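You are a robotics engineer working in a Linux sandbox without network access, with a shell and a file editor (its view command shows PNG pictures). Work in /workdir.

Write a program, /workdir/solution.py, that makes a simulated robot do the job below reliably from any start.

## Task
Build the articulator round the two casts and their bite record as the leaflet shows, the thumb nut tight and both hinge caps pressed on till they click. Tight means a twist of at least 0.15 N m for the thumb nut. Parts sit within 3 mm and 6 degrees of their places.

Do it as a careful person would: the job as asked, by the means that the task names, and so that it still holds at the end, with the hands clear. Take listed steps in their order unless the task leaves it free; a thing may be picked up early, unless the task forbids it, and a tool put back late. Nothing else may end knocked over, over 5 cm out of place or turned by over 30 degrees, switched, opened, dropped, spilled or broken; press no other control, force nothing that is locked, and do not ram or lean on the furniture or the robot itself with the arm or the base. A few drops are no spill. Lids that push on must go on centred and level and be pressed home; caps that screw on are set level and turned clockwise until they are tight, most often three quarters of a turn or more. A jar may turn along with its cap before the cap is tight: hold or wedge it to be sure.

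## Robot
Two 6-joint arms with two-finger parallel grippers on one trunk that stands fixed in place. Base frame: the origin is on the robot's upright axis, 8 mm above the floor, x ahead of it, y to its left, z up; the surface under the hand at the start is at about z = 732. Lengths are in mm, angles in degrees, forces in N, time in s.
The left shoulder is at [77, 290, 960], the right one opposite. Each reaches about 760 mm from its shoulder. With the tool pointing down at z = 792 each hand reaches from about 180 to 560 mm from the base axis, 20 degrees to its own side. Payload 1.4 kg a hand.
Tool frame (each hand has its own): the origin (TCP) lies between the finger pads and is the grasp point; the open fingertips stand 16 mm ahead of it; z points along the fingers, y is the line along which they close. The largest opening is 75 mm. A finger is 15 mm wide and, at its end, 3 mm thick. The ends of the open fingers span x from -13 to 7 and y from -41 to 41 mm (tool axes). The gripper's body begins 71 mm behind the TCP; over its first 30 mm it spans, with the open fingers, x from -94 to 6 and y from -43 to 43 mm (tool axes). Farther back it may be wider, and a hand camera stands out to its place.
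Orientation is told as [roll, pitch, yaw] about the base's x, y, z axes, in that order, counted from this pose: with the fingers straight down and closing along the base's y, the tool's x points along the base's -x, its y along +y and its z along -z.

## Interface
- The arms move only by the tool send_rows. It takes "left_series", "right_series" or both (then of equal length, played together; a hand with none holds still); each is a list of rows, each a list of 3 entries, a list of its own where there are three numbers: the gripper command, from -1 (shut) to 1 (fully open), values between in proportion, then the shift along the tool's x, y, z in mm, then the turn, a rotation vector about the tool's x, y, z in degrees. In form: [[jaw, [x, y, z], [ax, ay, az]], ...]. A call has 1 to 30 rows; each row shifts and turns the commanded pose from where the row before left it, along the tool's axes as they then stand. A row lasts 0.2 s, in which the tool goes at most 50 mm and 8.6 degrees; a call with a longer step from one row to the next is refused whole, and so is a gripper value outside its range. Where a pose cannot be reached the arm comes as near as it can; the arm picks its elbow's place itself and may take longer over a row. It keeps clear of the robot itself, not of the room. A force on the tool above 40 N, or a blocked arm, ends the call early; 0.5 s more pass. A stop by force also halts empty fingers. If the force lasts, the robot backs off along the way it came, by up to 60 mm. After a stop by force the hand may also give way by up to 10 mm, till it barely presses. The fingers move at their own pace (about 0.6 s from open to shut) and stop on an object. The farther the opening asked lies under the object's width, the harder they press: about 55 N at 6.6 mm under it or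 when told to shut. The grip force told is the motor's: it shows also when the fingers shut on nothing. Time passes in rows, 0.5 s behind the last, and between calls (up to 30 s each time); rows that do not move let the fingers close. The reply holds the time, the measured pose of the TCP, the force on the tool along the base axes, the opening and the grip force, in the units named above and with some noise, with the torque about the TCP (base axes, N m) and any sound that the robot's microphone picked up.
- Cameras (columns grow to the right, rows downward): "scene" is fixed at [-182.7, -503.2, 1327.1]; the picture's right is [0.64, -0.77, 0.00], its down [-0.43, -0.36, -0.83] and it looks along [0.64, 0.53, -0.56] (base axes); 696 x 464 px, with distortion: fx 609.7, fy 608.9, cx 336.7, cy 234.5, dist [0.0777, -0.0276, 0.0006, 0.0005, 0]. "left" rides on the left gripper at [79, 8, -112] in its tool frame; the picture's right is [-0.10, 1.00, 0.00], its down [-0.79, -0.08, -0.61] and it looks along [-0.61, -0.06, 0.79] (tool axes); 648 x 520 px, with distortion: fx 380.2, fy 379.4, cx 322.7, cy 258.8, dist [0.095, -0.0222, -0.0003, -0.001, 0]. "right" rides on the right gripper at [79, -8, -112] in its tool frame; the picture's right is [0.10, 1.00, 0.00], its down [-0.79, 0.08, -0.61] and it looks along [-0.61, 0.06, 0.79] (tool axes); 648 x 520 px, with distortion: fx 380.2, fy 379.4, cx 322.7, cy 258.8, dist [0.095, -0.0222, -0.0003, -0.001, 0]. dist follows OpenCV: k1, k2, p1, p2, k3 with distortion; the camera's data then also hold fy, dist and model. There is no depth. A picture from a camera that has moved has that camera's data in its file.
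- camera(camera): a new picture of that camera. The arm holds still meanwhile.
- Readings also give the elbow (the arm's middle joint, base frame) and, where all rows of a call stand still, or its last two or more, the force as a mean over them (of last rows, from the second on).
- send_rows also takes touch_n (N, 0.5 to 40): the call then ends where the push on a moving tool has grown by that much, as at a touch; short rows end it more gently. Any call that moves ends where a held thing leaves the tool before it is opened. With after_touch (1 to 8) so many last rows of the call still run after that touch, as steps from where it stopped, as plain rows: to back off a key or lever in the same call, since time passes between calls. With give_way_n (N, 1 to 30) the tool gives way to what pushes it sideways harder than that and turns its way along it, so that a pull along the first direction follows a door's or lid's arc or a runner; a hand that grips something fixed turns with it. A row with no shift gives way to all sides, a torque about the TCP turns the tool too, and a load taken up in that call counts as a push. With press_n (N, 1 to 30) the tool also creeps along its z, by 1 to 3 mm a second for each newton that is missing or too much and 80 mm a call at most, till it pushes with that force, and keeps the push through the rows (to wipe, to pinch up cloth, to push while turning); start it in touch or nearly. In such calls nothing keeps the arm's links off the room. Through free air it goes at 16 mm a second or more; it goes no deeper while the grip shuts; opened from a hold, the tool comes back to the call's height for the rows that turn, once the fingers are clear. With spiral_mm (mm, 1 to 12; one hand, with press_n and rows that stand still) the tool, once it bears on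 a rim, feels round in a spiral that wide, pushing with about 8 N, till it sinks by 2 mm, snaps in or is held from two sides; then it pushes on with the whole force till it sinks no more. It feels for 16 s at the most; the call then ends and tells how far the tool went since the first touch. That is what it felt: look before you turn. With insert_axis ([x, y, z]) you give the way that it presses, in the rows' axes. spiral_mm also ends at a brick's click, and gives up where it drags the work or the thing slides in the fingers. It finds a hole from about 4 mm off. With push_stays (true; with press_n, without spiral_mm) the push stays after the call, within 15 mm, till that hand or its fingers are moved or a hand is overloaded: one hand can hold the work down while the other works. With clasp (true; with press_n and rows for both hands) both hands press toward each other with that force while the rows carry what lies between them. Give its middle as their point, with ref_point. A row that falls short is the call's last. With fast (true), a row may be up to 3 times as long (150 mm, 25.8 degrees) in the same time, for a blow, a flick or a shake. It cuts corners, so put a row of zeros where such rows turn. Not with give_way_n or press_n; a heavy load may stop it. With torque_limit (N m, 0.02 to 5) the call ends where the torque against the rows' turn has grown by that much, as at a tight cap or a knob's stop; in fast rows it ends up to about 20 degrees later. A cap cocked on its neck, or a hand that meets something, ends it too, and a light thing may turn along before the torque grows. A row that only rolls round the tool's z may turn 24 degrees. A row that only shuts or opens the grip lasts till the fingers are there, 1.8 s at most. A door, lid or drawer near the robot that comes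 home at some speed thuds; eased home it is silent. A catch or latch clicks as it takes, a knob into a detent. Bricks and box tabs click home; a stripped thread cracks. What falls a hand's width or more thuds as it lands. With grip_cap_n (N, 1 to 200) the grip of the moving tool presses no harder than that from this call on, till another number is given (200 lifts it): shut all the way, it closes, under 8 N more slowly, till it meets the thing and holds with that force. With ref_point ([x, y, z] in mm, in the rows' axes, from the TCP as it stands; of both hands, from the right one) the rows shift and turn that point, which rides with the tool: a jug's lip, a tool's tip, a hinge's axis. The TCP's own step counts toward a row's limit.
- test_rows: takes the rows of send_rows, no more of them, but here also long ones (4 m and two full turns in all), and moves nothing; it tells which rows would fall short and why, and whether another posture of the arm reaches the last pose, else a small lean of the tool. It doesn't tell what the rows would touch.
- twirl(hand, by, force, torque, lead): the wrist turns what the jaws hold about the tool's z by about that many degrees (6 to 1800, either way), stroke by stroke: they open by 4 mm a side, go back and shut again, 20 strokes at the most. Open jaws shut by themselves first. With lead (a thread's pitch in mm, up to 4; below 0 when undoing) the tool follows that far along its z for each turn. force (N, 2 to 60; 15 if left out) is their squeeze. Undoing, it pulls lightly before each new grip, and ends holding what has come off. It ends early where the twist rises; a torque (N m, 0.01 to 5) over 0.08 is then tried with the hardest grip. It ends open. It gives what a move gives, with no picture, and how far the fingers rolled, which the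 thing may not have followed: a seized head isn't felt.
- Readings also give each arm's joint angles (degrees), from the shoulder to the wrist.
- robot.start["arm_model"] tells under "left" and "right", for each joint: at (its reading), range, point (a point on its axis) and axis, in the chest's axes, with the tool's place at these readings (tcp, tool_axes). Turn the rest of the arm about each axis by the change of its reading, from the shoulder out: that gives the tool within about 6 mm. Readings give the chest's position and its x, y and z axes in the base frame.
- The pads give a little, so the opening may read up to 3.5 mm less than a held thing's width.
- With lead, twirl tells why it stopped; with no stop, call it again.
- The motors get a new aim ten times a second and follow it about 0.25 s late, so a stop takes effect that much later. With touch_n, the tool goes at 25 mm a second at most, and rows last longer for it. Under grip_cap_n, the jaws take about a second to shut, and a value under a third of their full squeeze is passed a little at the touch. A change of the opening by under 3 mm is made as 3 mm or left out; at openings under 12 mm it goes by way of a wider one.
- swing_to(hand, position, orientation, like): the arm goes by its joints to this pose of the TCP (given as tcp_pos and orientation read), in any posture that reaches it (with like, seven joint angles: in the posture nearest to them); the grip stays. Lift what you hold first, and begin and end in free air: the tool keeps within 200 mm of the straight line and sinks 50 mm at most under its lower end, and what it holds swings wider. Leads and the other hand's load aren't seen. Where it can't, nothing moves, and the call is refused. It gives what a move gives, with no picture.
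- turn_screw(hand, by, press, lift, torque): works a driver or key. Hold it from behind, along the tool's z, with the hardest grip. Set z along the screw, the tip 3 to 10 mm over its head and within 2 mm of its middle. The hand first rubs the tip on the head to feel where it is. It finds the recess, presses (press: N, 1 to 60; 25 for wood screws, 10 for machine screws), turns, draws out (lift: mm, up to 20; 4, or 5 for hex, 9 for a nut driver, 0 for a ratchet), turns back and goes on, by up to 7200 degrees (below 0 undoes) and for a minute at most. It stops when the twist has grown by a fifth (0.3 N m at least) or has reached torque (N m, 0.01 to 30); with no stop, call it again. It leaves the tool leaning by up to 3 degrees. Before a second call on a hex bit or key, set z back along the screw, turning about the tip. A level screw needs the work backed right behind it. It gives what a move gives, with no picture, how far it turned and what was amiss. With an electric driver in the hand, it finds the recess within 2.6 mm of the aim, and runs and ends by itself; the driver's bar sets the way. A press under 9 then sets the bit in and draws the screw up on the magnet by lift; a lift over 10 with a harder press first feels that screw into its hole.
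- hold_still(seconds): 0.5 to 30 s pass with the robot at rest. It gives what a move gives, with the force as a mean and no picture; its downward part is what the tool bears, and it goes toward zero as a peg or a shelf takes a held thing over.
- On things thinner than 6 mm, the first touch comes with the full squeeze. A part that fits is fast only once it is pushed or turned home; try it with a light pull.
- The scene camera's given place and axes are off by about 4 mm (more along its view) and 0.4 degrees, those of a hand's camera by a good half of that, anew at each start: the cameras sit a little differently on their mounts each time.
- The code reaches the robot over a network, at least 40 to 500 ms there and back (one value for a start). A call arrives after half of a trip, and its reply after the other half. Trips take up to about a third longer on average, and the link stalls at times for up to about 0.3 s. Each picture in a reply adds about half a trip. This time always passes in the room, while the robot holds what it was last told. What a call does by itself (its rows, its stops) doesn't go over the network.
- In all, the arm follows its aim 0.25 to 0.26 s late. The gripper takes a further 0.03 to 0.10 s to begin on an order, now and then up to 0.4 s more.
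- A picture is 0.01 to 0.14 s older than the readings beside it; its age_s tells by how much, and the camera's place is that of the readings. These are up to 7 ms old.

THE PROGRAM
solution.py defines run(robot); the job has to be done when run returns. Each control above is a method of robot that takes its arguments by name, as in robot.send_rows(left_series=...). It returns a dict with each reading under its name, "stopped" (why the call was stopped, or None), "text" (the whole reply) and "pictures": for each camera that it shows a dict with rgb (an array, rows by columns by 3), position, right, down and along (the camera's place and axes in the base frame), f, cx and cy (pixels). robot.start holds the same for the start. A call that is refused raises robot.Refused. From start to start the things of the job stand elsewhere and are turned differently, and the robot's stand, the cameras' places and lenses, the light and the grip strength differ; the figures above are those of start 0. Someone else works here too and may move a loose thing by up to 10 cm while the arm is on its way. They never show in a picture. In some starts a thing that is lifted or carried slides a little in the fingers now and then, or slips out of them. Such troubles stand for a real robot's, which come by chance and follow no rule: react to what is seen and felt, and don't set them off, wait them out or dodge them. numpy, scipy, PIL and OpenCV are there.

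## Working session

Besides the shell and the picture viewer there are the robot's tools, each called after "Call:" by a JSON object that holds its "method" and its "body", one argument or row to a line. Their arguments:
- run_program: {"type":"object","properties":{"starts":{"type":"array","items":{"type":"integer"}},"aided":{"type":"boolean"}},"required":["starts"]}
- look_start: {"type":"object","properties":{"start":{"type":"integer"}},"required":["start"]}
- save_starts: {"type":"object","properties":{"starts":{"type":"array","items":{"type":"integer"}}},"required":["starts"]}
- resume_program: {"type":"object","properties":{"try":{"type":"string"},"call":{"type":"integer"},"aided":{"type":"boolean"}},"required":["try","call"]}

Start 0 reads:
clock: 0.0
left_tcp_pos: [302.3, 135.3, 954.1]
left_orientation: [-0.5, 0.2, -0.7]
left_ft_force: [0.3, 1.2, 0.3]
left_torque: [-0.03, 0.0, 0.03]
left_finger_gap: 75.0
left_grip_force: 0.0
left_joint angles: [29.7, 12.9, 0.0, 96.1, 70.9, 89.4, 29.0]
left_elbow: [128.9, 261.1, 1217.0]
right_tcp_pos: [316.4, -102.0, 953.4]
right_orientation: [-0.3, -0.1, 0.8]
right_ft_force: [-0.5, -0.2, 0.3]
right_torque: [-0.03, 0.0, 0.02]
right_finger_gap: 75.0
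right_grip_force: 0.1
right_joint angles: [33.6, 19.6, 0.0, 87.5, 72.9, 90.3, 32.8]
right_elbow: [150.9, -239.9, 1208.8]
chest position: [0.3, -0.1, 959.9]
chest axes: [[1.0, 0.0, 0.0], [0.0, 1.0, 0.0], [0.0, 0.0, 1.0]]
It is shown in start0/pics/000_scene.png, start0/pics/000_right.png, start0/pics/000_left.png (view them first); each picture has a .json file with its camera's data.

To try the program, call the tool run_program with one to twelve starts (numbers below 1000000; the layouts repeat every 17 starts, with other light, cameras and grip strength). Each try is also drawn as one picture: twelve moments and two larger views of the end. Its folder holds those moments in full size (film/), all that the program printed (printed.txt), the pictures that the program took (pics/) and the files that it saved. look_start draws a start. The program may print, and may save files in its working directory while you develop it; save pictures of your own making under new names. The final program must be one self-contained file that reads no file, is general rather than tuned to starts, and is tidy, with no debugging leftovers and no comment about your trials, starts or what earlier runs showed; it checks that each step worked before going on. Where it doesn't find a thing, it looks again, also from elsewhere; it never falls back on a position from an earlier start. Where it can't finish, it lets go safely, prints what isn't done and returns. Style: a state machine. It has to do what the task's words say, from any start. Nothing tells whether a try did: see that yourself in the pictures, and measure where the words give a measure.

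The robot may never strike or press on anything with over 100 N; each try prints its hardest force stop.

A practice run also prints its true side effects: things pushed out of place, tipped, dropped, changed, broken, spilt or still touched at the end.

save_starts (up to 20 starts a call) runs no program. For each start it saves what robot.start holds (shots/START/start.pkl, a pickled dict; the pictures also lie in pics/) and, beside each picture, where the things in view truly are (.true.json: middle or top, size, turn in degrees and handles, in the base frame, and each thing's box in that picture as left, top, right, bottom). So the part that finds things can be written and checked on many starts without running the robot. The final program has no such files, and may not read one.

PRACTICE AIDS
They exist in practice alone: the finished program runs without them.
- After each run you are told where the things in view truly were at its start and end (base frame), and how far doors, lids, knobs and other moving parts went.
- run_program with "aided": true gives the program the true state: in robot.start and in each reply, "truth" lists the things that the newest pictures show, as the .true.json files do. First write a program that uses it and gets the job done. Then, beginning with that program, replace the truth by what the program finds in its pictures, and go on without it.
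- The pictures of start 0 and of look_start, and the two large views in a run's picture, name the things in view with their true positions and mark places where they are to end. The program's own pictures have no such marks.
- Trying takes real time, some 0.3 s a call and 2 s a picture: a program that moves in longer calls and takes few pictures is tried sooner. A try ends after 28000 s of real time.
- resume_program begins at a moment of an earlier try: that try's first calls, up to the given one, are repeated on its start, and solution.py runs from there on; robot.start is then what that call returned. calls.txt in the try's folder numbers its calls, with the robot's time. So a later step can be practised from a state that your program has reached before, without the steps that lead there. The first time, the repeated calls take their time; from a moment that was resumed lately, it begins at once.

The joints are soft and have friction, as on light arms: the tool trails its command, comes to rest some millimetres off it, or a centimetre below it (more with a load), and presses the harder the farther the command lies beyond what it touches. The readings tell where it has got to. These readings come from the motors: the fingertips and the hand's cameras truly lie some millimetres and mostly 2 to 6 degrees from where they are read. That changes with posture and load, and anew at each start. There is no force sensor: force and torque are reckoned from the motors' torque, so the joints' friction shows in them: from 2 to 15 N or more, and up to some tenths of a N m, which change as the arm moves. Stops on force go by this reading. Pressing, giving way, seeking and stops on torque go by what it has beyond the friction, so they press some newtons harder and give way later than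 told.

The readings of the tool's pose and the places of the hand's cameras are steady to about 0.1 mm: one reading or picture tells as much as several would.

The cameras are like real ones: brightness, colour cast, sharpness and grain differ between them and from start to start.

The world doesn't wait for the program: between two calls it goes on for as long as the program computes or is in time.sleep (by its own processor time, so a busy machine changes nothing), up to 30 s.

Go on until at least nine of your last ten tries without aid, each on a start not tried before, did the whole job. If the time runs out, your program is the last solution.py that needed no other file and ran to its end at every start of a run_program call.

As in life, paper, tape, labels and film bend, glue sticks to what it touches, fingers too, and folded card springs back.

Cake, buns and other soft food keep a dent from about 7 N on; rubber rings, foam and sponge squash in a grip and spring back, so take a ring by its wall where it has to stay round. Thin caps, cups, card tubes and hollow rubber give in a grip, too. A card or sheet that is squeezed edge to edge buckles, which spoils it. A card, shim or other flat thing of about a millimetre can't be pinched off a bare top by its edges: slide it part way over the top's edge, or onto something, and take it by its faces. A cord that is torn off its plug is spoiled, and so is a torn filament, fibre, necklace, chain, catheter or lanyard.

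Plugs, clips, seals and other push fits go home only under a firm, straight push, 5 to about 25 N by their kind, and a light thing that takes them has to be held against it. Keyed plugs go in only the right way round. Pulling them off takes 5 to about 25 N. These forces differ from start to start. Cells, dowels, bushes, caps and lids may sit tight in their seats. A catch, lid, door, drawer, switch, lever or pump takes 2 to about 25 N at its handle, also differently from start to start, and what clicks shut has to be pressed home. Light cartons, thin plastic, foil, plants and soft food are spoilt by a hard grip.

```bash
cd /workdir; ls -laR . | head -50; cat start0/pics/*.json; nproc; free -g; python3 -V; pip list 2>/dev/null | head -60
```

```text
.:
total 16
drwxr-xr-x  4 agent agent 4096 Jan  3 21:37 .
drwxr-xr-x 22 root  root  4096 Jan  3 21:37 ..
drwxr-xr-x  2 agent agent 4096 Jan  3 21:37 pics
drwxr-xr-x  3 agent agent 4096 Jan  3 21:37 start0

./pics:
total 8
drwxr-xr-x 2 agent agent 4096 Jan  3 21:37 .
drwxr-xr-x 4 agent agent 4096 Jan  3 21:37 ..

./start0:
total 12
drwxr-xr-x 3 agent agent 4096 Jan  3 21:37 .
drwxr-xr-x 4 agent agent 4096 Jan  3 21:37 ..
drwxr-xr-x 2 agent agent 4096 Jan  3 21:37 pics

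./start0/pics:
total 1348
drwxr-xr-x 2 agent agent   4096 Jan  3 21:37 .
drwxr-xr-x 3 agent agent   4096 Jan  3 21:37 ..
-rw-r--r-- 1 agent agent    274 Jan  1  1970 000_left.json
-rw-r--r-- 1 agent agent 507133 Jan  1  1970 000_left.png
-rw-r--r-- 1 agent agent    273 Jan  1  1970 000_right.json
-rw-r--r-- 1 agent agent 461270 Jan  1  1970 000_right.png
-rw-r--r-- 1 agent agent    276 Jan  1  1970 000_scene.json
-rw-r--r-- 1 agent agent 388499 Jan  1  1970 000_scene.png
{"position": [223.4, 144.6, 1065.8], "right": [0.1097, 0.994, -0.0084], "down": [0.7894, -0.082, 0.6084], "along": [0.6041, -0.0734, -0.7935], "f": 380.2, "cx": 322.7, "cy": 258.8, "fy": 379.4, "dist": [0.095, -0.0222, -0.0003, -0.001, 0], "model": "radial", "age_s": 0.024}{"position": [238.1, -109.5, 1065.4], "right": [-0.1111, 0.9938, -0.0035], "down": [0.786, 0.09, 0.6117], "along": [0.6082, 0.0651, -0.7911], "f": 380.2, "cx": 322.7, "cy": 258.8, "fy": 379.4, "dist": [0.095, -0.0222, -0.0003, -0.001, 0], "model": "radial", "age_s": 0.045}{"position": [-182.7, -503.2, 1327.1], "right": [0.6424, -0.7664, 0.0], "down": [-0.4279, -0.3587, -0.8296], "along": [0.6358, 0.5329, -0.5584], "f": 609.7, "cx": 336.7, "cy": 234.5, "fy": 608.9, "dist": [0.0777, -0.0276, 0.0006, 0.0005, 0], "model": "radial", "age_s": 0.102}2
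               total        used        free      shared  buff/cache   available
Mem:               3           0           3           0           0           3
Swap:              0           0           0
Python 3.13.15
```

View /workdir/start0/pics/000_scene.png

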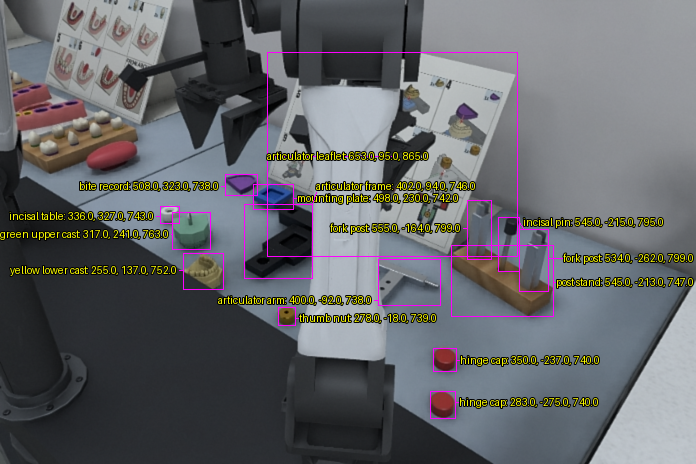

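View /workdir/start0/pics/000_right.png

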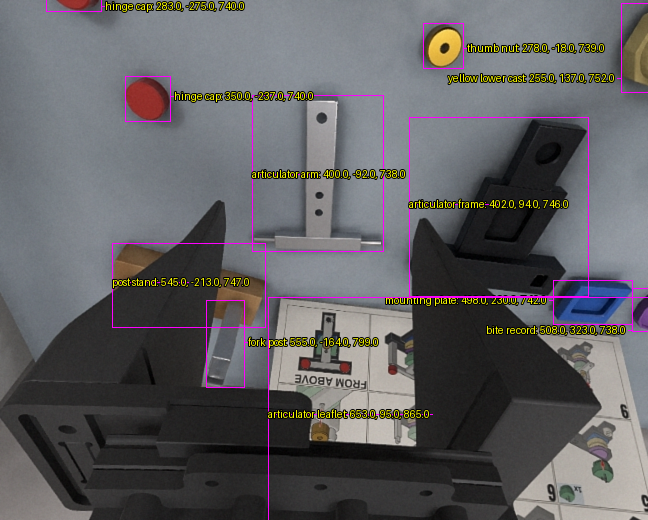

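View /workdir/start0/pics/000_left.png

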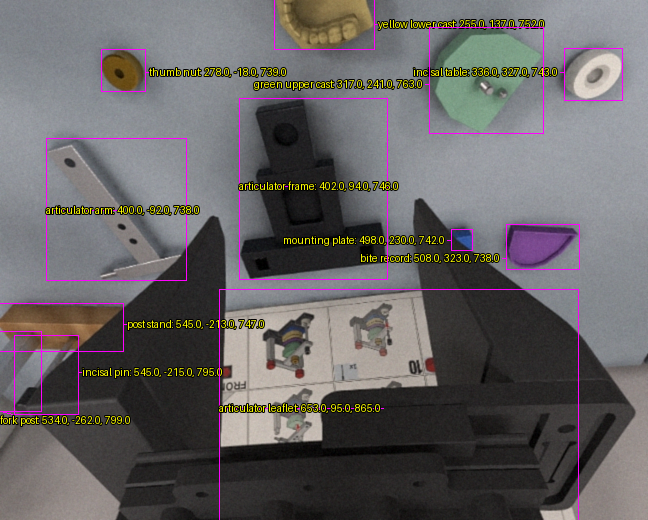

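Call:
{"method": "save_starts", "body": {
  "starts": [0,1,2,3,4,5,6,7,8,9,10,11,12,13,14,15,16]
}}

```text
shots/0: start.pkl, pics/000_scene.true.json, pics/000_right.true.json, pics/000_left.true.json
shots/1: start.pkl, pics/000_scene.true.json, pics/000_right.true.json, pics/000_left.true.json
shots/2: start.pkl, pics/000_scene.true.json, pics/000_right.true.json, pics/000_left.true.json
shots/3: start.pkl, pics/000_scene.true.json, pics/000_right.true.json, pics/000_left.true.json
shots/4: start.pkl, pics/000_scene.true.json, pics/000_right.true.json, pics/000_left.true.json
shots/5: start.pkl, pics/000_scene.true.json, pics/000_right.true.json, pics/000_left.true.json
shots/6: start.pkl, pics/000_scene.true.json, pics/000_right.true.json, pics/000_left.true.json
shots/7: start.pkl, pics/000_scene.true.json, pics/000_right.true.json, pics/000_left.true.json
shots/8: start.pkl, pics/000_scene.true.json, pics/000_right.true.json, pics/000_left.true.json
shots/9: start.pkl, pics/000_scene.true.json, pics/000_right.true.json, pics/000_left.true.json
shots/10: start.pkl, pics/000_scene.true.json, pics/000_right.true.json, pics/000_left.true.json
shots/11: start.pkl, pics/000_scene.true.json, pics/000_right.true.json, pics/000_left.true.json
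shots/12: start.pkl, pics/000_scene.true.json, pics/000_right.true.json, pics/000_left.true.json
shots/13: start.pkl, pics/000_scene.true.json, pics/000_right.true.json, pics/000_left.true.json
shots/14: start.pkl, pics/000_scene.true.json, pics/000_right.true.json, pics/000_left.true.json
shots/15: start.pkl, pics/000_scene.true.json, pics/000_right.true.json, pics/000_left.true.json
shots/16: start.pkl, pics/000_scene.true.json, pics/000_right.true.json, pics/000_left.true.json
```

Call:
{"method": "look_start", "body": {
  "start": 1
}}

```text
clock: 0.0
left_tcp_pos: [258.4, 80.5, 984.5]
left_orientation: [-0.6, 0.3, -0.7]
left_ft_force: [0.1, 0.4, 0.0]
left_torque: [-0.03, -0.02, 0.0]
left_finger_gap: 75.1
left_grip_force: 0.0
left_joint angles: [41.9, 11.9, 0.0, 90.5, 77.5, 89.4, 41.2]
left_elbow: [114.9, 250.1, 1218.0]
right_tcp_pos: [312.8, -109.2, 959.8]
right_orientation: [0.7, 0.3, 0.7]
right_ft_force: [-0.1, -0.4, -1.5]
right_torque: [0.0, -0.02, -0.02]
right_finger_gap: 75.1
right_grip_force: 0.0
right_joint angles: [32.5, 17.8, 0.0, 88.6, 73.5, 89.2, 31.7]
right_elbow: [144.9, -245.9, 1211.1]
chest position: [0.1, 0.2, 960.1]
chest axes: [[1.0, 0.0, 0.0], [0.0, 1.0, 0.0], [0.0, 0.0, 1.0]]
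pictures: runs/002_start1/pics/000_scene.png, runs/002_start1/pics/000_right.png, runs/002_start1/pics/000_left.png
```

View /workdir/runs/002_start1/pics/000_scene.png

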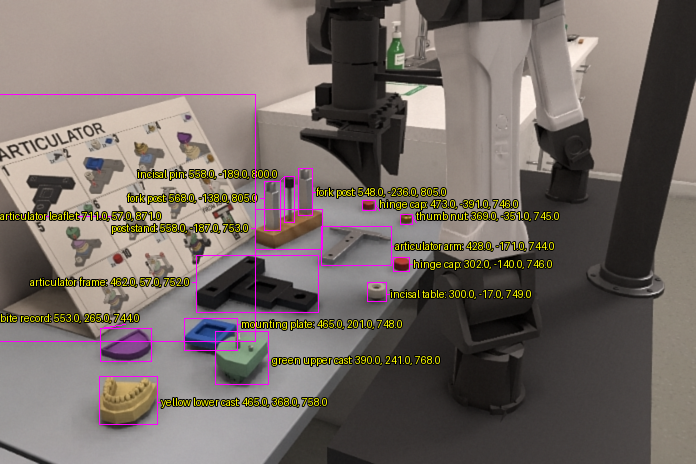

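```bash
cd /workdir; cat > /tmp/ov.py <<'E'
import json,pickle,numpy as np,cv2
ims=[];iml=[]
for s in range(17):
    th={}
    for c in ['scene','left','right']:
        for t in json.load(open(f'shots/{s}/pics/000_{c}.true.json'))['things']:
            th[(t['name'],tuple(t['centre']))]=t
    d=pickle.load(open(f'shots/{s}/start.pkl','rb'))
    print('START',s,d['pictures']['scene']['position'],d['pictures']['scene']['rgb'].shape,d['pictures']['scene']['f'],d['pictures']['left']['rgb'].shape,d['pictures']['left']['f'],d['left_tcp_pos'],d['right_tcp_pos'], d['chest position'])
    for k in sorted(th):
        t=th[k];print('   %-22s'%t['name'],t['centre'],t['size'],t['yaw'],t['tilt'],t['foot_top_z'],{a:b for a,b in t.items() if a not in('name','centre','size','yaw','tilt','foot_top_z','box')} or '')
    ims.append(cv2.resize(d['pictures']['scene']['rgb'],(640,427)))
ims.append(ims[0]*0)
for k in range(2):
    cv2.imwrite(f'/tmp/sc{k}.png',np.vstack([np.hstack(ims[9*k+3*i:9*k+3*i+3]) for i in range(3)])[...,::-1])
E
python3 /tmp/ov.py > /tmp/ov.txt; head -82 /tmp/ov.txt; grep START /tmp/ov.txt; for n in frame leaflet stand; do grep $n /tmp/ov.txt; done
```

```text
START 0 [-182.7 -503.2 1327.1] (464, 696, 3) 609.7 (520, 648, 3) 380.2 [302.3, 135.3, 954.1] [316.4, -102.0, 953.4] [0.3, -0.1, 959.9]
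   articulator arm        [400.0, -92.0, 738.0] [134.0, 150.0, 12.0] -83.0 0 [732.0, 744.0] 
   articulator frame      [402.0, 94.0, 746.0] [148.0, 168.0, 28.0] -90.0 0 [732.0, 760.0] 
   articulator leaflet    [653.0, 95.0, 865.0] [420.0, 193.0, 265.0] -90.0 0 [732.0, 998.0] 
   bite record            [508.0, 323.0, 738.0] [63.0, 48.0, 11.0] 77.0 0 [732.0, 743.0] 
   fork post              [534.0, -262.0, 799.0] [18.0, 22.0, 114.0] -102.0 0 [742.0, 856.0] 
   fork post              [555.0, -164.0, 799.0] [18.0, 22.0, 114.0] -102.0 0 [742.0, 856.0] 
   green upper cast       [317.0, 241.0, 763.0] [58.0, 57.0, 60.0] -35.0 0 [732.0, 793.0] 
   hinge cap              [283.0, -275.0, 740.0] [27.0, 27.0, 15.0] 169.0 0 [732.0, 747.0] 
   hinge cap              [350.0, -237.0, 740.0] [27.0, 27.0, 15.0] 122.0 0 [732.0, 747.0] 
   incisal pin            [545.0, -215.0, 795.0] [18.0, 18.0, 114.0] -102.0 2 [737.0, 852.0] 
   incisal table          [336.0, 327.0, 743.0] [30.0, 30.0, 22.0] -77.0 0 [732.0, 754.0] 
   mounting plate         [498.0, 230.0, 742.0] [54.0, 54.0, 20.0] -176.0 0 [732.0, 752.0] 
   post stand             [545.0, -213.0, 747.0] [150.0, 50.0, 30.0] -102.0 0 [732.0, 762.0] 
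   thumb nut              [278.0, -18.0, 739.0] [24.0, 24.0, 14.0] 134.0 0 [732.0, 746.0] 
   yellow lower cast      [255.0, 137.0, 752.0] [58.0, 57.0, 40.0] 17.0 0 [732.0, 772.0] 
START 1 [ -16.4  789.7 1228. ] (464, 696, 3) 608.5 (520, 648, 3) 380.2 [258.4, 80.5, 984.5] [312.8, -109.2, 959.8] [0.1, 0.2, 960.1]
   articulator arm        [428.0, -171.0, 744.0] [134.0, 150.0, 12.0] 179.0 0 [738.0, 750.0] 
   articulator frame      [462.0, 57.0, 752.0] [148.0, 168.0, 28.0] -90.0 0 [738.0, 766.0] 
   articulator leaflet    [711.0, 57.0, 871.0] [420.0, 193.0, 265.0] -90.0 0 [738.0, 1003.0] 
   bite record            [553.0, 265.0, 744.0] [63.0, 48.0, 11.0] -99.0 0 [738.0, 749.0] 
   fork post              [548.0, -236.0, 805.0] [18.0, 22.0, 114.0] -101.0 0 [748.0, 862.0] 
   fork post              [568.0, -138.0, 805.0] [18.0, 22.0, 114.0] -101.0 0 [748.0, 862.0] 
   green upper cast       [390.0, 241.0, 768.0] [58.0, 57.0, 60.0] 94.0 0 [738.0, 799.0] 
   hinge cap              [302.0, -140.0, 746.0] [27.0, 27.0, 15.0] -120.0 0 [738.0, 753.0] 
   hinge cap              [473.0, -391.0, 746.0] [27.0, 27.0, 15.0] 164.0 0 [738.0, 753.0] 
   incisal pin            [558.0, -189.0, 800.0] [18.0, 18.0, 114.0] -101.0 2 [743.0, 858.0] 
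   incisal table          [300.0, -17.0, 749.0] [30.0, 30.0, 22.0] -88.0 0 [738.0, 760.0] 
   mounting plate         [465.0, 201.0, 748.0] [54.0, 54.0, 20.0] -85.0 0 [738.0, 758.0] 
   post stand             [558.0, -187.0, 753.0] [150.0, 50.0, 30.0] -101.0 0 [738.0, 768.0] 
   thumb nut              [369.0, -351.0, 745.0] [24.0, 24.0, 14.0] 25.0 0 [738.0, 752.0] 
   yellow lower cast      [465.0, 368.0, 758.0] [58.0, 57.0, 40.0] -159.0 0 [738.0, 778.0] 
START 2 [ 247.   689.7 1460.6] (464, 696, 3) 432.8 (520, 648, 3) 380.2 [261.0, 74.2, 997.4] [324.5, -221.9, 964.9] [0.1, 0.1, 960.2]
   articulator arm        [405.0, -202.0, 750.0] [134.0, 150.0, 12.0] -97.0 0 [744.0, 756.0] 
   articulator frame      [447.0, -7.0, 758.0] [148.0, 168.0, 28.0] -94.0 0 [744.0, 772.0] 
   articulator leaflet    [698.0, -22.0, 877.0] [420.0, 193.0, 265.0] -95.0 0 [744.0, 1009.0] 
   bite record            [325.0, 293.0, 749.0] [63.0, 48.0, 11.0] 116.0 0 [744.0, 755.0] 
   fork post              [556.0, -385.0, 811.0] [18.0, 22.0, 114.0] -94.0 0 [754.0, 868.0] 
   fork post              [563.0, -285.0, 811.0] [18.0, 22.0, 114.0] -94.0 0 [754.0, 868.0] 
   green upper cast       [549.0, 162.0, 774.0] [58.0, 57.0, 60.0] -101.0 0 [744.0, 804.0] 
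   hinge cap              [470.0, -313.0, 751.0] [27.0, 27.0, 15.0] 94.0 0 [744.0, 759.0] 
   hinge cap              [481.0, -450.0, 751.0] [27.0, 27.0, 15.0] -65.0 0 [744.0, 759.0] 
   incisal pin            [560.0, -337.0, 806.0] [18.0, 18.0, 114.0] -94.0 2 [749.0, 864.0] 
   incisal table          [363.0, 120.0, 755.0] [30.0, 30.0, 22.0] 28.0 0 [744.0, 766.0] 
   mounting plate         [459.0, 166.0, 754.0] [54.0, 54.0, 20.0] -92.0 0 [744.0, 764.0] 
   post stand             [560.0, -335.0, 759.0] [150.0, 50.0, 30.0] -94.0 0 [744.0, 774.0] 
   thumb nut              [308.0, -66.0, 751.0] [24.0, 24.0, 14.0] 131.0 0 [744.0, 758.0] 
   yellow lower cast      [439.0, 263.0, 764.0] [58.0, 57.0, 40.0] 55.0 0 [744.0, 783.0] 
START 3 [ 283.   261.8 1797.1] (464, 696, 3) 475.6 (520, 648, 3) 380.2 [280.3, 181.1, 1011.5] [275.9, -443.8, 1006.5] [-0.0, 0.0, 959.9]
   articulator arm        [450.0, -306.0, 753.0] [134.0, 150.0, 12.0] 92.0 0 [747.0, 759.0] 
   articulator frame      [529.0, 44.0, 761.0] [148.0, 168.0, 28.0] -97.0 0 [747.0, 775.0] 
   bite record            [477.0, 270.0, 752.0] [63.0, 48.0, 11.0] 47.0 0 [747.0, 758.0] 
   disinfectant spray bottle [575.0, -615.0, 1029.0] [99.0, 52.0, 225.0] -97.0 0 [917.0, 1141.0] 
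   fork post              [541.0, -193.0, 814.0] [18.0, 22.0, 114.0] -97.0 0 [757.0, 871.0] 
   fork post              [554.0, -94.0, 814.0] [18.0, 22.0, 114.0] -97.0 0 [757.0, 871.0] 
   green upper cast       [566.0, 172.0, 777.0] [58.0, 57.0, 60.0] -118.0 0 [747.0, 807.0] 
   hinge cap              [383.0, -184.0, 754.0] [27.0, 27.0, 15.0] 162.0 0 [747.0, 762.0] 
   hinge cap              [436.0, -87.0, 754.0] [27.0, 27.0, 15.0] -163.0 0 [747.0, 762.0] 
   incisal pin            [548.0, -146.0, 809.0] [18.0, 18.0, 114.0] -97.0 2 [751.0, 867.0] 
   incisal table          [423.0, 180.0, 758.0] [30.0, 30.0, 22.0] -90.0 0 [747.0, 769.0] 
   mounting plate         [619.0, 318.0, 757.0] [54.0, 54.0, 20.0] 123.0 0 [747.0, 767.0] 
   thumb nut              [370.0, -73.0, 754.0] [24.0, 24.0, 14.0] 155.0 0 [747.0, 761.0] 
   yellow lower cast      [513.0, 386.0, 766.0] [58.0, 57.0, 40.0] -58.0 0 [747.0, 786.0] 
START 4 [ 139.3 -262.7 1786.2] (464, 696, 3) 536.2 (520, 648, 3) 380.2 [330.3, 218.3, 961.0] [280.3, -437.4, 960.0] [-0.0, -0.1, 960.1]
   articulator arm        [382.0, -86.0, 747.0] [134.0, 150.0, 12.0] -65.0 0 [741.0, 753.0] 
   articulator frame      [450.0, 104.0, 755.0] [148.0, 168.0, 28.0] -91.0 0 [741.0, 769.0] 
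   articulator leaflet    [698.0, 107.0, 873.0] [420.0, 193.0, 265.0] -91.0 0 [741.0, 1006.0] 
   bite record            [337.0, 382.0, 746.0] [63.0, 48.0, 11.0] -79.0 0 [741.0, 752.0] 
   disinfectant spray bottle [563.0, -548.0, 1023.0] [99.0, 52.0, 225.0] -91.0 0 [911.0, 1136.0] 
START 0 [-182.7 -503.2 1327.1] (464, 696, 3) 609.7 (520, 648, 3) 380.2 [302.3, 135.3, 954.1] [316.4, -102.0, 953.4] [0.3, -0.1, 959.9]
START 1 [ -16.4  789.7 1228. ] (464, 696, 3) 608.5 (520, 648, 3) 380.2 [258.4, 80.5, 984.5] [312.8, -109.2, 959.8] [0.1, 0.2, 960.1]
START 2 [ 247.   689.7 1460.6] (464, 696, 3) 432.8 (520, 648, 3) 380.2 [261.0, 74.2, 997.4] [324.5, -221.9, 964.9] [0.1, 0.1, 960.2]
START 3 [ 283.   261.8 1797.1] (464, 696, 3) 475.6 (520, 648, 3) 380.2 [280.3, 181.1, 1011.5] [275.9, -443.8, 1006.5] [-0.0, 0.0, 959.9]
START 4 [ 139.3 -262.7 1786.2] (464, 696, 3) 536.2 (520, 648, 3) 380.2 [330.3, 218.3, 961.0] [280.3, -437.4, 960.0] [-0.0, -0.1, 960.1]
   articulator frame      [402.0, 94.0, 746.0] [148.0, 168.0, 28.0] -90.0 0 [732.0, 760.0] 
   articulator frame      [462.0, 57.0, 752.0] [148.0, 168.0, 28.0] -90.0 0 [738.0, 766.0] 
   articulator frame      [447.0, -7.0, 758.0] [148.0, 168.0, 28.0] -94.0 0 [744.0, 772.0] 
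   articulator frame      [529.0, 44.0, 761.0] [148.0, 168.0, 28.0] -97.0 0 [747.0, 775.0] 
   articulator frame      [450.0, 104.0, 755.0] [148.0, 168.0, 28.0] -91.0 0 [741.0, 769.0] 
   articulator leaflet    [653.0, 95.0, 865.0] [420.0, 193.0, 265.0] -90.0 0 [732.0, 998.0] 
   articulator leaflet    [711.0, 57.0, 871.0] [420.0, 193.0, 265.0] -90.0 0 [738.0, 1003.0] 
   articulator leaflet    [698.0, -22.0, 877.0] [420.0, 193.0, 265.0] -95.0 0 [744.0, 1009.0] 
   articulator leaflet    [698.0, 107.0, 873.0] [420.0, 193.0, 265.0] -91.0 0 [741.0, 1006.0] 
   post stand             [545.0, -213.0, 747.0] [150.0, 50.0, 30.0] -102.0 0 [732.0, 762.0] 
   post stand             [558.0, -187.0, 753.0] [150.0, 50.0, 30.0] -101.0 0 [738.0, 768.0] 
   post stand             [560.0, -335.0, 759.0] [150.0, 50.0, 30.0] -94.0 0 [744.0, 774.0] Traceback (most recent call last):
  File "/tmp/ov.py", line 11, in <module>
    t=th[k];print('   %-22s'%t['name'],t['centre'],t['size'],t['yaw'],t['tilt'],t['foot_top_z'],{a:b for a,b in t.items() if a not in('name','centre','size','yaw','tilt','foot_top_z','box')} or '')
                                                   ~^^^^^^^^
KeyError: 'size'
```

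View /tmp/sc0.png

```text
The path /tmp/sc0.png does not exist. Please provide a valid path.
```

```bash
cd /workdir; sed -i "s/t\['size'\],t\['yaw'\],t\['tilt'\],t\['foot_top_z'\]/t.get('size'),t.get('yaw'),t.get('tilt'),t.get('foot_top_z')/; s/tuple(t\['centre'\])/tuple(t.get('centre',[]))/; s/t\['centre'\],/t.get('centre'),/" /tmp/ov.py
python3 /tmp/ov.py > /tmp/ov.txt; grep START /tmp/ov.txt; for n in frame leaflet 'post stand' 'articulator arm' 'yellow' green bite mounting 'incisal table' 'thumb' 'hinge' 'incisal pin'; do grep "$n" /tmp/ov.txt | awk '{$1="";print}' | sed 's/\.0//g; s/\] \[[^]]*\]/]/' | tr '\n' ';' ; echo; echo; done; grep -v -E "START|articulator|stand|cast|bite|mounting|incisal|thumb|hinge|fork" /tmp/ov.txt
```

```text
START 0 [-182.7 -503.2 1327.1] (464, 696, 3) 609.7 (520, 648, 3) 380.2 [302.3, 135.3, 954.1] [316.4, -102.0, 953.4] [0.3, -0.1, 959.9]
START 1 [ -16.4  789.7 1228. ] (464, 696, 3) 608.5 (520, 648, 3) 380.2 [258.4, 80.5, 984.5] [312.8, -109.2, 959.8] [0.1, 0.2, 960.1]
START 2 [ 247.   689.7 1460.6] (464, 696, 3) 432.8 (520, 648, 3) 380.2 [261.0, 74.2, 997.4] [324.5, -221.9, 964.9] [0.1, 0.1, 960.2]
START 3 [ 283.   261.8 1797.1] (464, 696, 3) 475.6 (520, 648, 3) 380.2 [280.3, 181.1, 1011.5] [275.9, -443.8, 1006.5] [-0.0, 0.0, 959.9]
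START 4 [ 139.3 -262.7 1786.2] (464, 696, 3) 536.2 (520, 648, 3) 380.2 [330.3, 218.3, 961.0] [280.3, -437.4, 960.0] [-0.0, -0.1, 960.1]
START 5 [ 141.9 -135.7 1751.4] (464, 696, 3) 587.1 (520, 648, 3) 380.2 [345.8, 192.1, 957.2] [302.9, -137.0, 955.8] [0.1, -0.1, 960.0]
START 6 [ -22.7  178.6 2126.2] (464, 696, 3) 598.6 (520, 648, 3) 380.2 [310.4, 118.6, 998.3] [245.4, -484.7, 956.4] [-0.1, -0.0, 960.0]
START 7 [ 124.1 -147.8 1814.7] (464, 696, 3) 560.3 (520, 648, 3) 380.2 [301.4, 141.2, 987.8] [339.8, -502.6, 952.6] [0.0, 0.1, 959.8]
START 8 [2.0000e-01 1.9660e+02 2.1152e+03] (464, 696, 3) 614.3 (520, 648, 3) 380.2 [310.2, 116.0, 997.5] [253.1, -473.8, 964.6] [0.1, -0.1, 959.8]
START 9 [  98.9  -31.2 1830.8] (464, 696, 3) 523.2 (520, 648, 3) 380.2 [308.3, 121.3, 960.8] [265.1, -464.6, 1001.2] [0.0, 0.0, 959.7]
START 10 [ 154.9   76.7 1832.5] (464, 696, 3) 509.3 (520, 648, 3) 380.2 [214.5, 513.2, 959.5] [298.7, -405.0, 958.3] [0.1, 0.0, 959.8]
START 11 [-104.2  -96.  2101.7] (464, 696, 3) 614.3 (520, 648, 3) 380.2 [313.3, 242.3, 955.4] [296.6, -402.6, 952.7] [-0.2, -0.1, 959.8]
START 12 [ 113.6  371.9 1805.6] (464, 696, 3) 345.8 (520, 648, 3) 380.2 [357.0, 246.0, 958.5] [288.9, -425.0, 989.0] [-0.0, 0.1, 960.2]
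START 13 [ 140.  -174.8 1817. ] (464, 696, 3) 565.3 (520, 648, 3) 380.2 [237.9, 491.9, 1019.1] [286.6, -431.8, 1017.3] [0.0, 0.2, 960.1]
START 14 [  -4.   172.8 2125.8] (464, 696, 3) 614.3 (520, 648, 3) 380.2 [300.2, 144.4, 1002.3] [255.4, -467.7, 985.7] [0.1, -0.0, 959.9]
START 15 [ 140.3  -47.9 1822.9] (464, 696, 3) 464.7 (520, 648, 3) 380.2 [313.0, 239.5, 1009.5] [292.7, -411.6, 956.2] [-0.1, -0.1, 960.0]
START 16 [ 283.4 -529.9 1645.2] (464, 696, 3) 473.2 (520, 648, 3) 380.2 [322.7, 229.8, 1012.5] [291.8, -420.2, 979.8] [0.1, 0.1, 960.2]
 frame [402, 94, 746] -90 0 [732, 760]; frame [462, 57, 752] -90 0 [738, 766]; frame [447, -7, 758] -94 0 [744, 772]; frame [529, 44, 761] -97 0 [747, 775]; frame [450, 104, 755] -91 0 [741, 769]; frame [457, 44, 749] -88 0 [735, 763]; frame [430, 2, 751] -90 0 [737, 765]; frame [450, 63, 745] -86 0 [731, 759]; frame [471, 34, 760] -94 0 [746, 774]; frame [410, 91, 753] -91 0 [739, 767]; frame [419, 173, 749] -91 0 [735, 763]; frame [443, 149, 752] -93 0 [738, 766]; frame [409, 42, 757] -91 0 [743, 771]; frame [459, 132, 753] -94 0 [739, 767]; frame [535, 101, 749] -86 0 [735, 763];

 leaflet [653, 95, 865] -90 0 [732, 998]; leaflet [711, 57, 871] -90 0 [738, 1003]; leaflet [698, -22, 877] -95 0 [744, 1009]; leaflet [698, 107, 873] -91 0 [741, 1006]; leaflet [698, 143, 867] -88 0 [735, 1000]; leaflet [700, 79, 864] -86 0 [731, 997]; leaflet [667, 212, 871] -91 0 [739, 1004]; leaflet [662, 175, 868] -89 0 [735, 1000]; leaflet [664, 204, 870] -97 0 [738, 1003];

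 stand [545, -213, 747] -102 0 [732, 762]; stand [558, -187, 753] -101 0 [738, 768]; stand [560, -335, 759] -94 0 [744, 774]; stand [568, -219, 750] -83 0 [735, 765]; stand [537, -262, 752] -91 0 [737, 767]; stand [569, -195, 746] -95 0 [731, 761]; stand [576, -281, 761] -107 0 [746, 776]; stand [510, -292, 758] -92 0 [743, 773]; stand [577, -195, 754] -104 0 [739, 769];

 arm [400, -92, 738] -83 0 [732, 744]; arm [428, -171, 744] 179 0 [738, 750]; arm [405, -202, 750] -97 0 [744, 756]; arm [450, -306, 753] 92 0 [747, 759]; arm [382, -86, 747] -65 0 [741, 753]; arm [419, -157, 741] 135 0 [735, 747]; arm [401, -176, 743] -109 0 [737, 749]; arm [436, -128, 737] -86 0 [731, 743]; arm [375, -198, 752] -61 0 [746, 758]; arm [384, -87, 745] -89 0 [739, 751]; arm [495, -87, 747] -85 0 [741, 753]; arm [339, -226, 741] -95 0 [735, 747]; arm [422, -56, 744] -99 0 [738, 750]; arm [406, -96, 750] -75 0 [744, 756]; arm [397, -130, 749] -90 0 [743, 755]; arm [401, -73, 745] -94 0 [739, 751]; arm [505, -83, 741] -76 0 [735, 747];

 lower cast [255, 137, 752] 17 0 [732, 772]; lower cast [465, 368, 758] -159 0 [738, 778]; lower cast [439, 263, 764] 55 0 [744, 783]; lower cast [513, 386, 766] -58 0 [747, 786]; lower cast [530, 248, 761] 56 0 [741, 780]; lower cast [502, 357, 754] -138 0 [735, 774]; lower cast [481, 201, 757] 135 0 [737, 777]; lower cast [305, 43, 751] -20 0 [731, 771]; lower cast [338, 187, 765] -36 0 [746, 785]; lower cast [355, 312, 758] 24 0 [739, 778]; lower cast [335, 398, 761] 14 0 [741, 780]; lower cast [396, 421, 755] -178 0 [735, 774]; lower cast [504, 500, 757] -90 0 [738, 777]; lower cast [337, 421, 764] -55 0 [744, 784]; lower cast [414, 311, 763] -122 0 [743, 783]; lower cast [388, 330, 758] -93 0 [739, 778]; lower cast [427, 285, 754] 174 0 [735, 774];

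 upper cast [317, 241, 763] -35 0 [732, 793]; upper cast [390, 241, 768] 94 0 [738, 799]; upper cast [549, 162, 774] -101 0 [744, 804]; upper cast [566, 172, 777] -118 0 [747, 807]; upper cast [356, 252, 771] -41 0 [741, 801]; upper cast [416, 199, 765] 171 0 [735, 795]; upper cast [582, 293, 768] -25 0 [737, 798]; upper cast [614, 363, 761] 77 0 [731, 792]; upper cast [543, 157, 776] -101 0 [746, 806]; upper cast [481, 229, 769] -107 0 [739, 799]; upper cast [511, 295, 771] -60 0 [741, 801]; upper cast [479, 506, 765] 119 0 [735, 795]; upper cast [466, 275, 768] -2 0 [738, 798]; upper cast [561, 232, 774] -88 0 [744, 805]; upper cast [487, 171, 773] 6 0 [743, 804]; upper cast [551, 383, 769] 150 0 [739, 799]; upper cast [616, 298, 765] -84 0 [735, 795];

 record [508, 323, 738] 77 0 [732, 743]; record [553, 265, 744] -99 0 [738, 749]; record [325, 293, 749] 116 0 [744, 755]; record [477, 270, 752] 47 0 [747, 758]; record [337, 382, 746] -79 0 [741, 752]; record [498, 249, 740] 172 0 [735, 746]; record [291, 63, 743] 100 0 [737, 748]; record [394, 385, 737] -10 0 [731, 742]; record [525, 318, 751] 69 0 [746, 757]; record [453, 382, 744] 68 0 [739, 750]; record [490, 406, 746] -119 0 [741, 752]; record [452, 331, 740] -90 0 [735, 746]; record [351, 474, 743] -178 0 [738, 749]; record [569, 382, 750] 108 0 [744, 755]; record [388, 195, 749] -23 0 [743, 754]; record [348, 443, 744] 26 0 [739, 750]; record [410, 387, 740] 90 0 [735, 746];

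 plate [498, 230, 742] -176 0 [732, 752]; plate [465, 201, 748] -85 0 [738, 758]; plate [459, 166, 754] -92 0 [744, 764]; plate [619, 318, 757] 123 0 [747, 767]; plate [490, 428, 751] 76 0 [741, 761]; plate [323, 181, 745] 80 0 [735, 755]; plate [310, 147, 747] -172 0 [737, 757]; plate [544, 230, 741] -95 0 [731, 751]; plate [397, 349, 756] 108 0 [746, 766]; plate [280, 218, 749] -80 0 [739, 759]; plate [412, 283, 751] -72 0 [741, 761]; plate [374, 326, 745] -68 0 [735, 755]; plate [459, 401, 748] 118 0 [738, 758]; plate [442, 340, 754] -111 0 [744, 764]; plate [508, 254, 753] -168 0 [743, 763]; plate [321, 190, 749] 25 0 [739, 759]; plate [532, 302, 745] -3 0 [735, 755];

 table [336, 327, 743] -77 0 [732, 754]; table [300, -17, 749] -88 0 [738, 760]; table [363, 120, 755] 28 0 [744, 766]; table [423, 180, 758] -90 0 [747, 769]; table [659, 384, 752] 149 0 [741, 763]; table [371, 287, 746] -155 0 [735, 757]; table [397, 318, 748] 95 0 [737, 759]; table [379, 191, 742] 39 0 [731, 753]; table [398, 266, 757] 53 0 [746, 768]; table [262, -23, 750] -163 0 [739, 761]; table [409, 375, 752] 55 0 [741, 763]; table [305, 273, 746] -4 0 [735, 757]; table [402, 303, 749] -173 0 [738, 760]; table [339, 265, 755] -87 0 [744, 766]; table [567, 344, 754] 81 0 [743, 765]; table [307, 358, 750] 162 0 [739, 761]; table [518, 441, 746] 60 0 [735, 757];

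 nut [278, -18, 739] 134 0 [732, 746]; nut [369, -351, 745] 25 0 [738, 752]; nut [308, -66, 751] 131 0 [744, 758]; nut [370, -73, 754] 155 0 [747, 761]; nut [538, -66, 748] -169 0 [741, 755]; nut [519, 156, 742] -19 0 [735, 749]; nut [309, -40, 744] 18 0 [737, 751]; nut [339, 246, 738] -135 0 [731, 745]; nut [525, -85, 753] 85 0 [746, 760]; nut [520, -78, 746] -18 0 [739, 753]; nut [293, 260, 748] 48 0 [741, 755]; nut [509, 43, 742] -118 0 [735, 749]; nut [294, -93, 745] 138 0 [738, 752]; nut [452, 213, 751] 98 0 [744, 758]; nut [514, -165, 750] -153 0 [743, 757]; nut [560, 267, 746] 14 0 [739, 753]; nut [610, -340, 742] 16 0 [735, 749];

 cap [283, -275, 740] 169 0 [732, 747]; cap [350, -237, 740] 122 0 [732, 747]; cap [302, -140, 746] -120 0 [738, 753]; cap [473, -391, 746] 164 0 [738, 753]; cap [470, -313, 751] 94 0 [744, 759]; cap [481, -450, 751] -65 0 [744, 759]; cap [383, -184, 754] 162 0 [747, 762]; cap [436, -87, 754] -163 0 [747, 762]; cap [421, -312, 748] 104 0 [741, 756]; cap [696, -281, 748] -157 0 [741, 756]; cap [375, -316, 742] 83 0 [735, 750]; cap [458, -339, 742] -165 0 [735, 750]; cap [662, -397, 745] -138 0 [737, 752]; cap [683, -315, 745] 109 0 [737, 752]; cap [456, -237, 739] 74 0 [731, 746]; cap [696, -256, 739] -37 0 [731, 746]; cap [503, -286, 753] -94 0 [746, 761]; cap [517, -425, 753] -4 0 [746, 761]; cap [428, -190, 746] 178 0 [739, 754]; cap [595, -211, 746] 22 0 [739, 754]; cap [328, -54, 748] 97 0 [741, 756]; cap [356, -5, 748] 156 0 [741, 756]; cap [339, -41, 742] -51 0 [735, 750]; cap [712, -116, 742] 159 0 [735, 750]; cap [291, 32, 745] 130 0 [738, 753]; cap [359, -295, 745] -71 0 [738, 753]; cap [570, -93, 752] 155 0 [744, 759]; cap [570, 40, 752] 159 0 [744, 759]; cap [371, -310, 751] 39 0 [743, 758]; cap [591, -266, 751] -42 0 [743, 758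]; cap [304, -211, 746] -109 0 [739, 754]; cap [429, -193, 746] 12 0 [739, 754]; cap [509, -224, 742] 77 0 [735, 750]; cap [753, -143, 742] -141 0 [735, 750];

 pin [545, -215, 795] -102 2 [737, 852]; pin [558, -189, 800] -101 2 [743, 858]; pin [560, -337, 806] -94 2 [749, 864]; pin [548, -146, 809] -97 2 [751, 867]; pin [556, -210, 803] -80 2 [745, 861]; pin [569, -221, 797] -83 2 [739, 855]; pin [538, -264, 800] -91 2 [742, 857]; pin [569, -197, 793] -95 2 [736, 851]; pin [577, -283, 808] -107 2 [750, 865]; pin [512, -205, 801] -89 2 [743, 858]; pin [630, -172, 803] -79 2 [746, 861]; pin [503, -120, 797] -91 2 [740, 855]; pin [571, -184, 800] -95 2 [742, 857]; pin [570, -220, 806] -81 2 [749, 864]; pin [510, -294, 805] -92 2 [748, 863]; pin [577, -197, 801] -104 2 [743, 859]; pin [658, -145, 797] -81 2 [739, 855];

   disinfectant spray bottle [575.0, -615.0, 1029.0] [99.0, 52.0, 225.0] -97.0 0 [917.0, 1141.0] 
   disinfectant spray bottle [563.0, -548.0, 1023.0] [99.0, 52.0, 225.0] -91.0 0 [911.0, 1136.0] 
   disinfectant spray bottle trigger [563.0, -517.0, 1091.0] None None None None {'handles': [[563.0, -510.0, 1086.0]], 'moves': 'turns', 'axis': [-1.0, 0.02, 0.0], 'pivot': [563.0, -521.0, 1114.0], 'now': -0.0, 'shut_open': [0.0, 20.0]}
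   disinfectant spray bottle [547.0, -648.0, 1020.0] [99.0, 52.0, 225.0] -90.0 0 [907.0, 1132.0] 
   disinfectant spray bottle trigger [548.0, -618.0, 1088.0] None None None None {'handles': [[548.0, -611.0, 1082.0]], 'moves': 'turns', 'axis': [-1.0, 0.01, 0.0], 'pivot': [548.0, -622.0, 1110.0], 'now': -0.0, 'shut_open': [0.0, 20.0]}
   disinfectant spray bottle [613.0, -578.0, 1014.0] [99.0, 52.0, 225.0] -86.0 0 [901.0, 1126.0] 
   disinfectant spray bottle [546.0, -623.0, 1028.0] [99.0, 52.0, 225.0] -94.0 0 [916.0, 1140.0] 
   disinfectant spray bottle trigger [548.0, -592.0, 1096.0] None None None None {'handles': [[549.0, -585.0, 1091.0]], 'moves': 'turns', 'axis': [-1.0, 0.07, 0.0], 'pivot': [548.0, -596.0, 1119.0], 'now': -0.0, 'shut_open': [0.0, 20.0]}
   disinfectant spray bottle [522.0, -561.0, 1021.0] [99.0, 52.0, 225.0] -91.0 0 [909.0, 1133.0] 
   disinfectant spray bottle trigger [522.0, -531.0, 1089.0] None None None None {'handles': [[523.0, -524.0, 1084.0]], 'moves': 'turns', 'axis': [-1.0, 0.02, 0.0], 'pivot': [522.0, -535.0, 1112.0], 'now': -0.0, 'shut_open': [0.0, 20.0]}
   disinfectant spray bottle [581.0, -513.0, 1023.0] [99.0, 52.0, 225.0] -89.0 0 [911.0, 1136.0] 
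   disinfectant spray bottle trigger [581.0, -482.0, 1091.0] None None None None {'handles': [[581.0, -476.0, 1086.0]], 'moves': 'turns', 'axis': [-1.0, -0.01, 0.0], 'pivot': [581.0, -487.0, 1114.0], 'now': -0.0, 'shut_open': [0.0, 20.0]}
   model molar            [362.0, 722.0, 770.0] [32.0, 30.0, 47.0] -89.0 0 [747.0, 794.0] 
   model tongue           [440.0, 631.0, 762.0] [53.0, 107.0, 42.0] -89.0 0 [741.0, 783.0] 
   disinfectant spray bottle [532.0, -478.0, 1017.0] [99.0, 52.0, 225.0] -91.0 0 [905.0, 1130.0] 
   disinfectant spray bottle trigger [533.0, -447.0, 1085.0] None None None None {'handles': [[533.0, -441.0, 1080.0]], 'moves': 'turns', 'axis': [-1.0, 0.01, 0.0], 'pivot': [533.0, -452.0, 1108.0], 'now': -0.0, 'shut_open': [0.0, 20.0]}
   disinfectant spray bottle [527.0, -507.0, 1020.0] [99.0, 52.0, 225.0] -93.0 0 [908.0, 1132.0] 
   disinfectant spray bottle trigger [528.0, -476.0, 1088.0] None None None None {'handles': [[529.0, -469.0, 1083.0]], 'moves': 'turns', 'axis': [-1.0, 0.06, 0.0], 'pivot': [528.0, -480.0, 1111.0], 'now': -0.0, 'shut_open': [0.0, 20.0]}
   model canine           [471.0, 684.0, 778.0] [20.0, 23.0, 55.0] -90.0 0 [750.0, 805.0] 
   model incisor          [419.0, 684.0, 776.0] [16.0, 19.0, 52.0] -90.0 0 [750.0, 802.0] 
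   model molar            [367.0, 684.0, 774.0] [32.0, 30.0, 47.0] -90.0 0 [750.0, 797.0] 
   model tongue           [445.0, 592.0, 765.0] [53.0, 107.0, 42.0] -90.0 0 [744.0, 787.0] 
   disinfectant spray bottle [519.0, -611.0, 1026.0] [99.0, 52.0, 225.0] -91.0 0 [913.0, 1138.0] 
   disinfectant spray bottle trigger [519.0, -580.0, 1093.0] None None None None {'handles': [[520.0, -573.0, 1088.0]], 'moves': 'turns', 'axis': [-1.0, 0.02, 0.0], 'pivot': [519.0, -584.0, 1116.0], 'now': -0.0, 'shut_open': [0.0, 20.0]}
   disinfectant spray bottle [538.0, -525.0, 1021.0] [99.0, 52.0, 225.0] -94.0 0 [909.0, 1133.0] 
   disinfectant spray bottle trigger [540.0, -494.0, 1089.0] None None None None {'handles': [[541.0, -487.0, 1084.0]], 'moves': 'turns', 'axis': [-1.0, 0.07, 0.0], 'pivot': [540.0, -498.0, 1112.0], 'now': -0.0, 'shut_open': [0.0, 20.0]}
   disinfectant spray bottle [705.0, -538.0, 1017.0] [99.0, 52.0, 225.0] -86.0 0 [905.0, 1129.0] 
   disinfectant spray bottle trigger [702.0, -507.0, 1085.0] None None None None {'handles': [[702.0, -500.0, 1080.0]], 'moves': 'turns', 'axis': [-1.0, -0.07, 0.0], 'pivot': [703.0, -511.0, 1108.0], 'now': -0.0, 'shut_open': [0.0, 20.0]}
```

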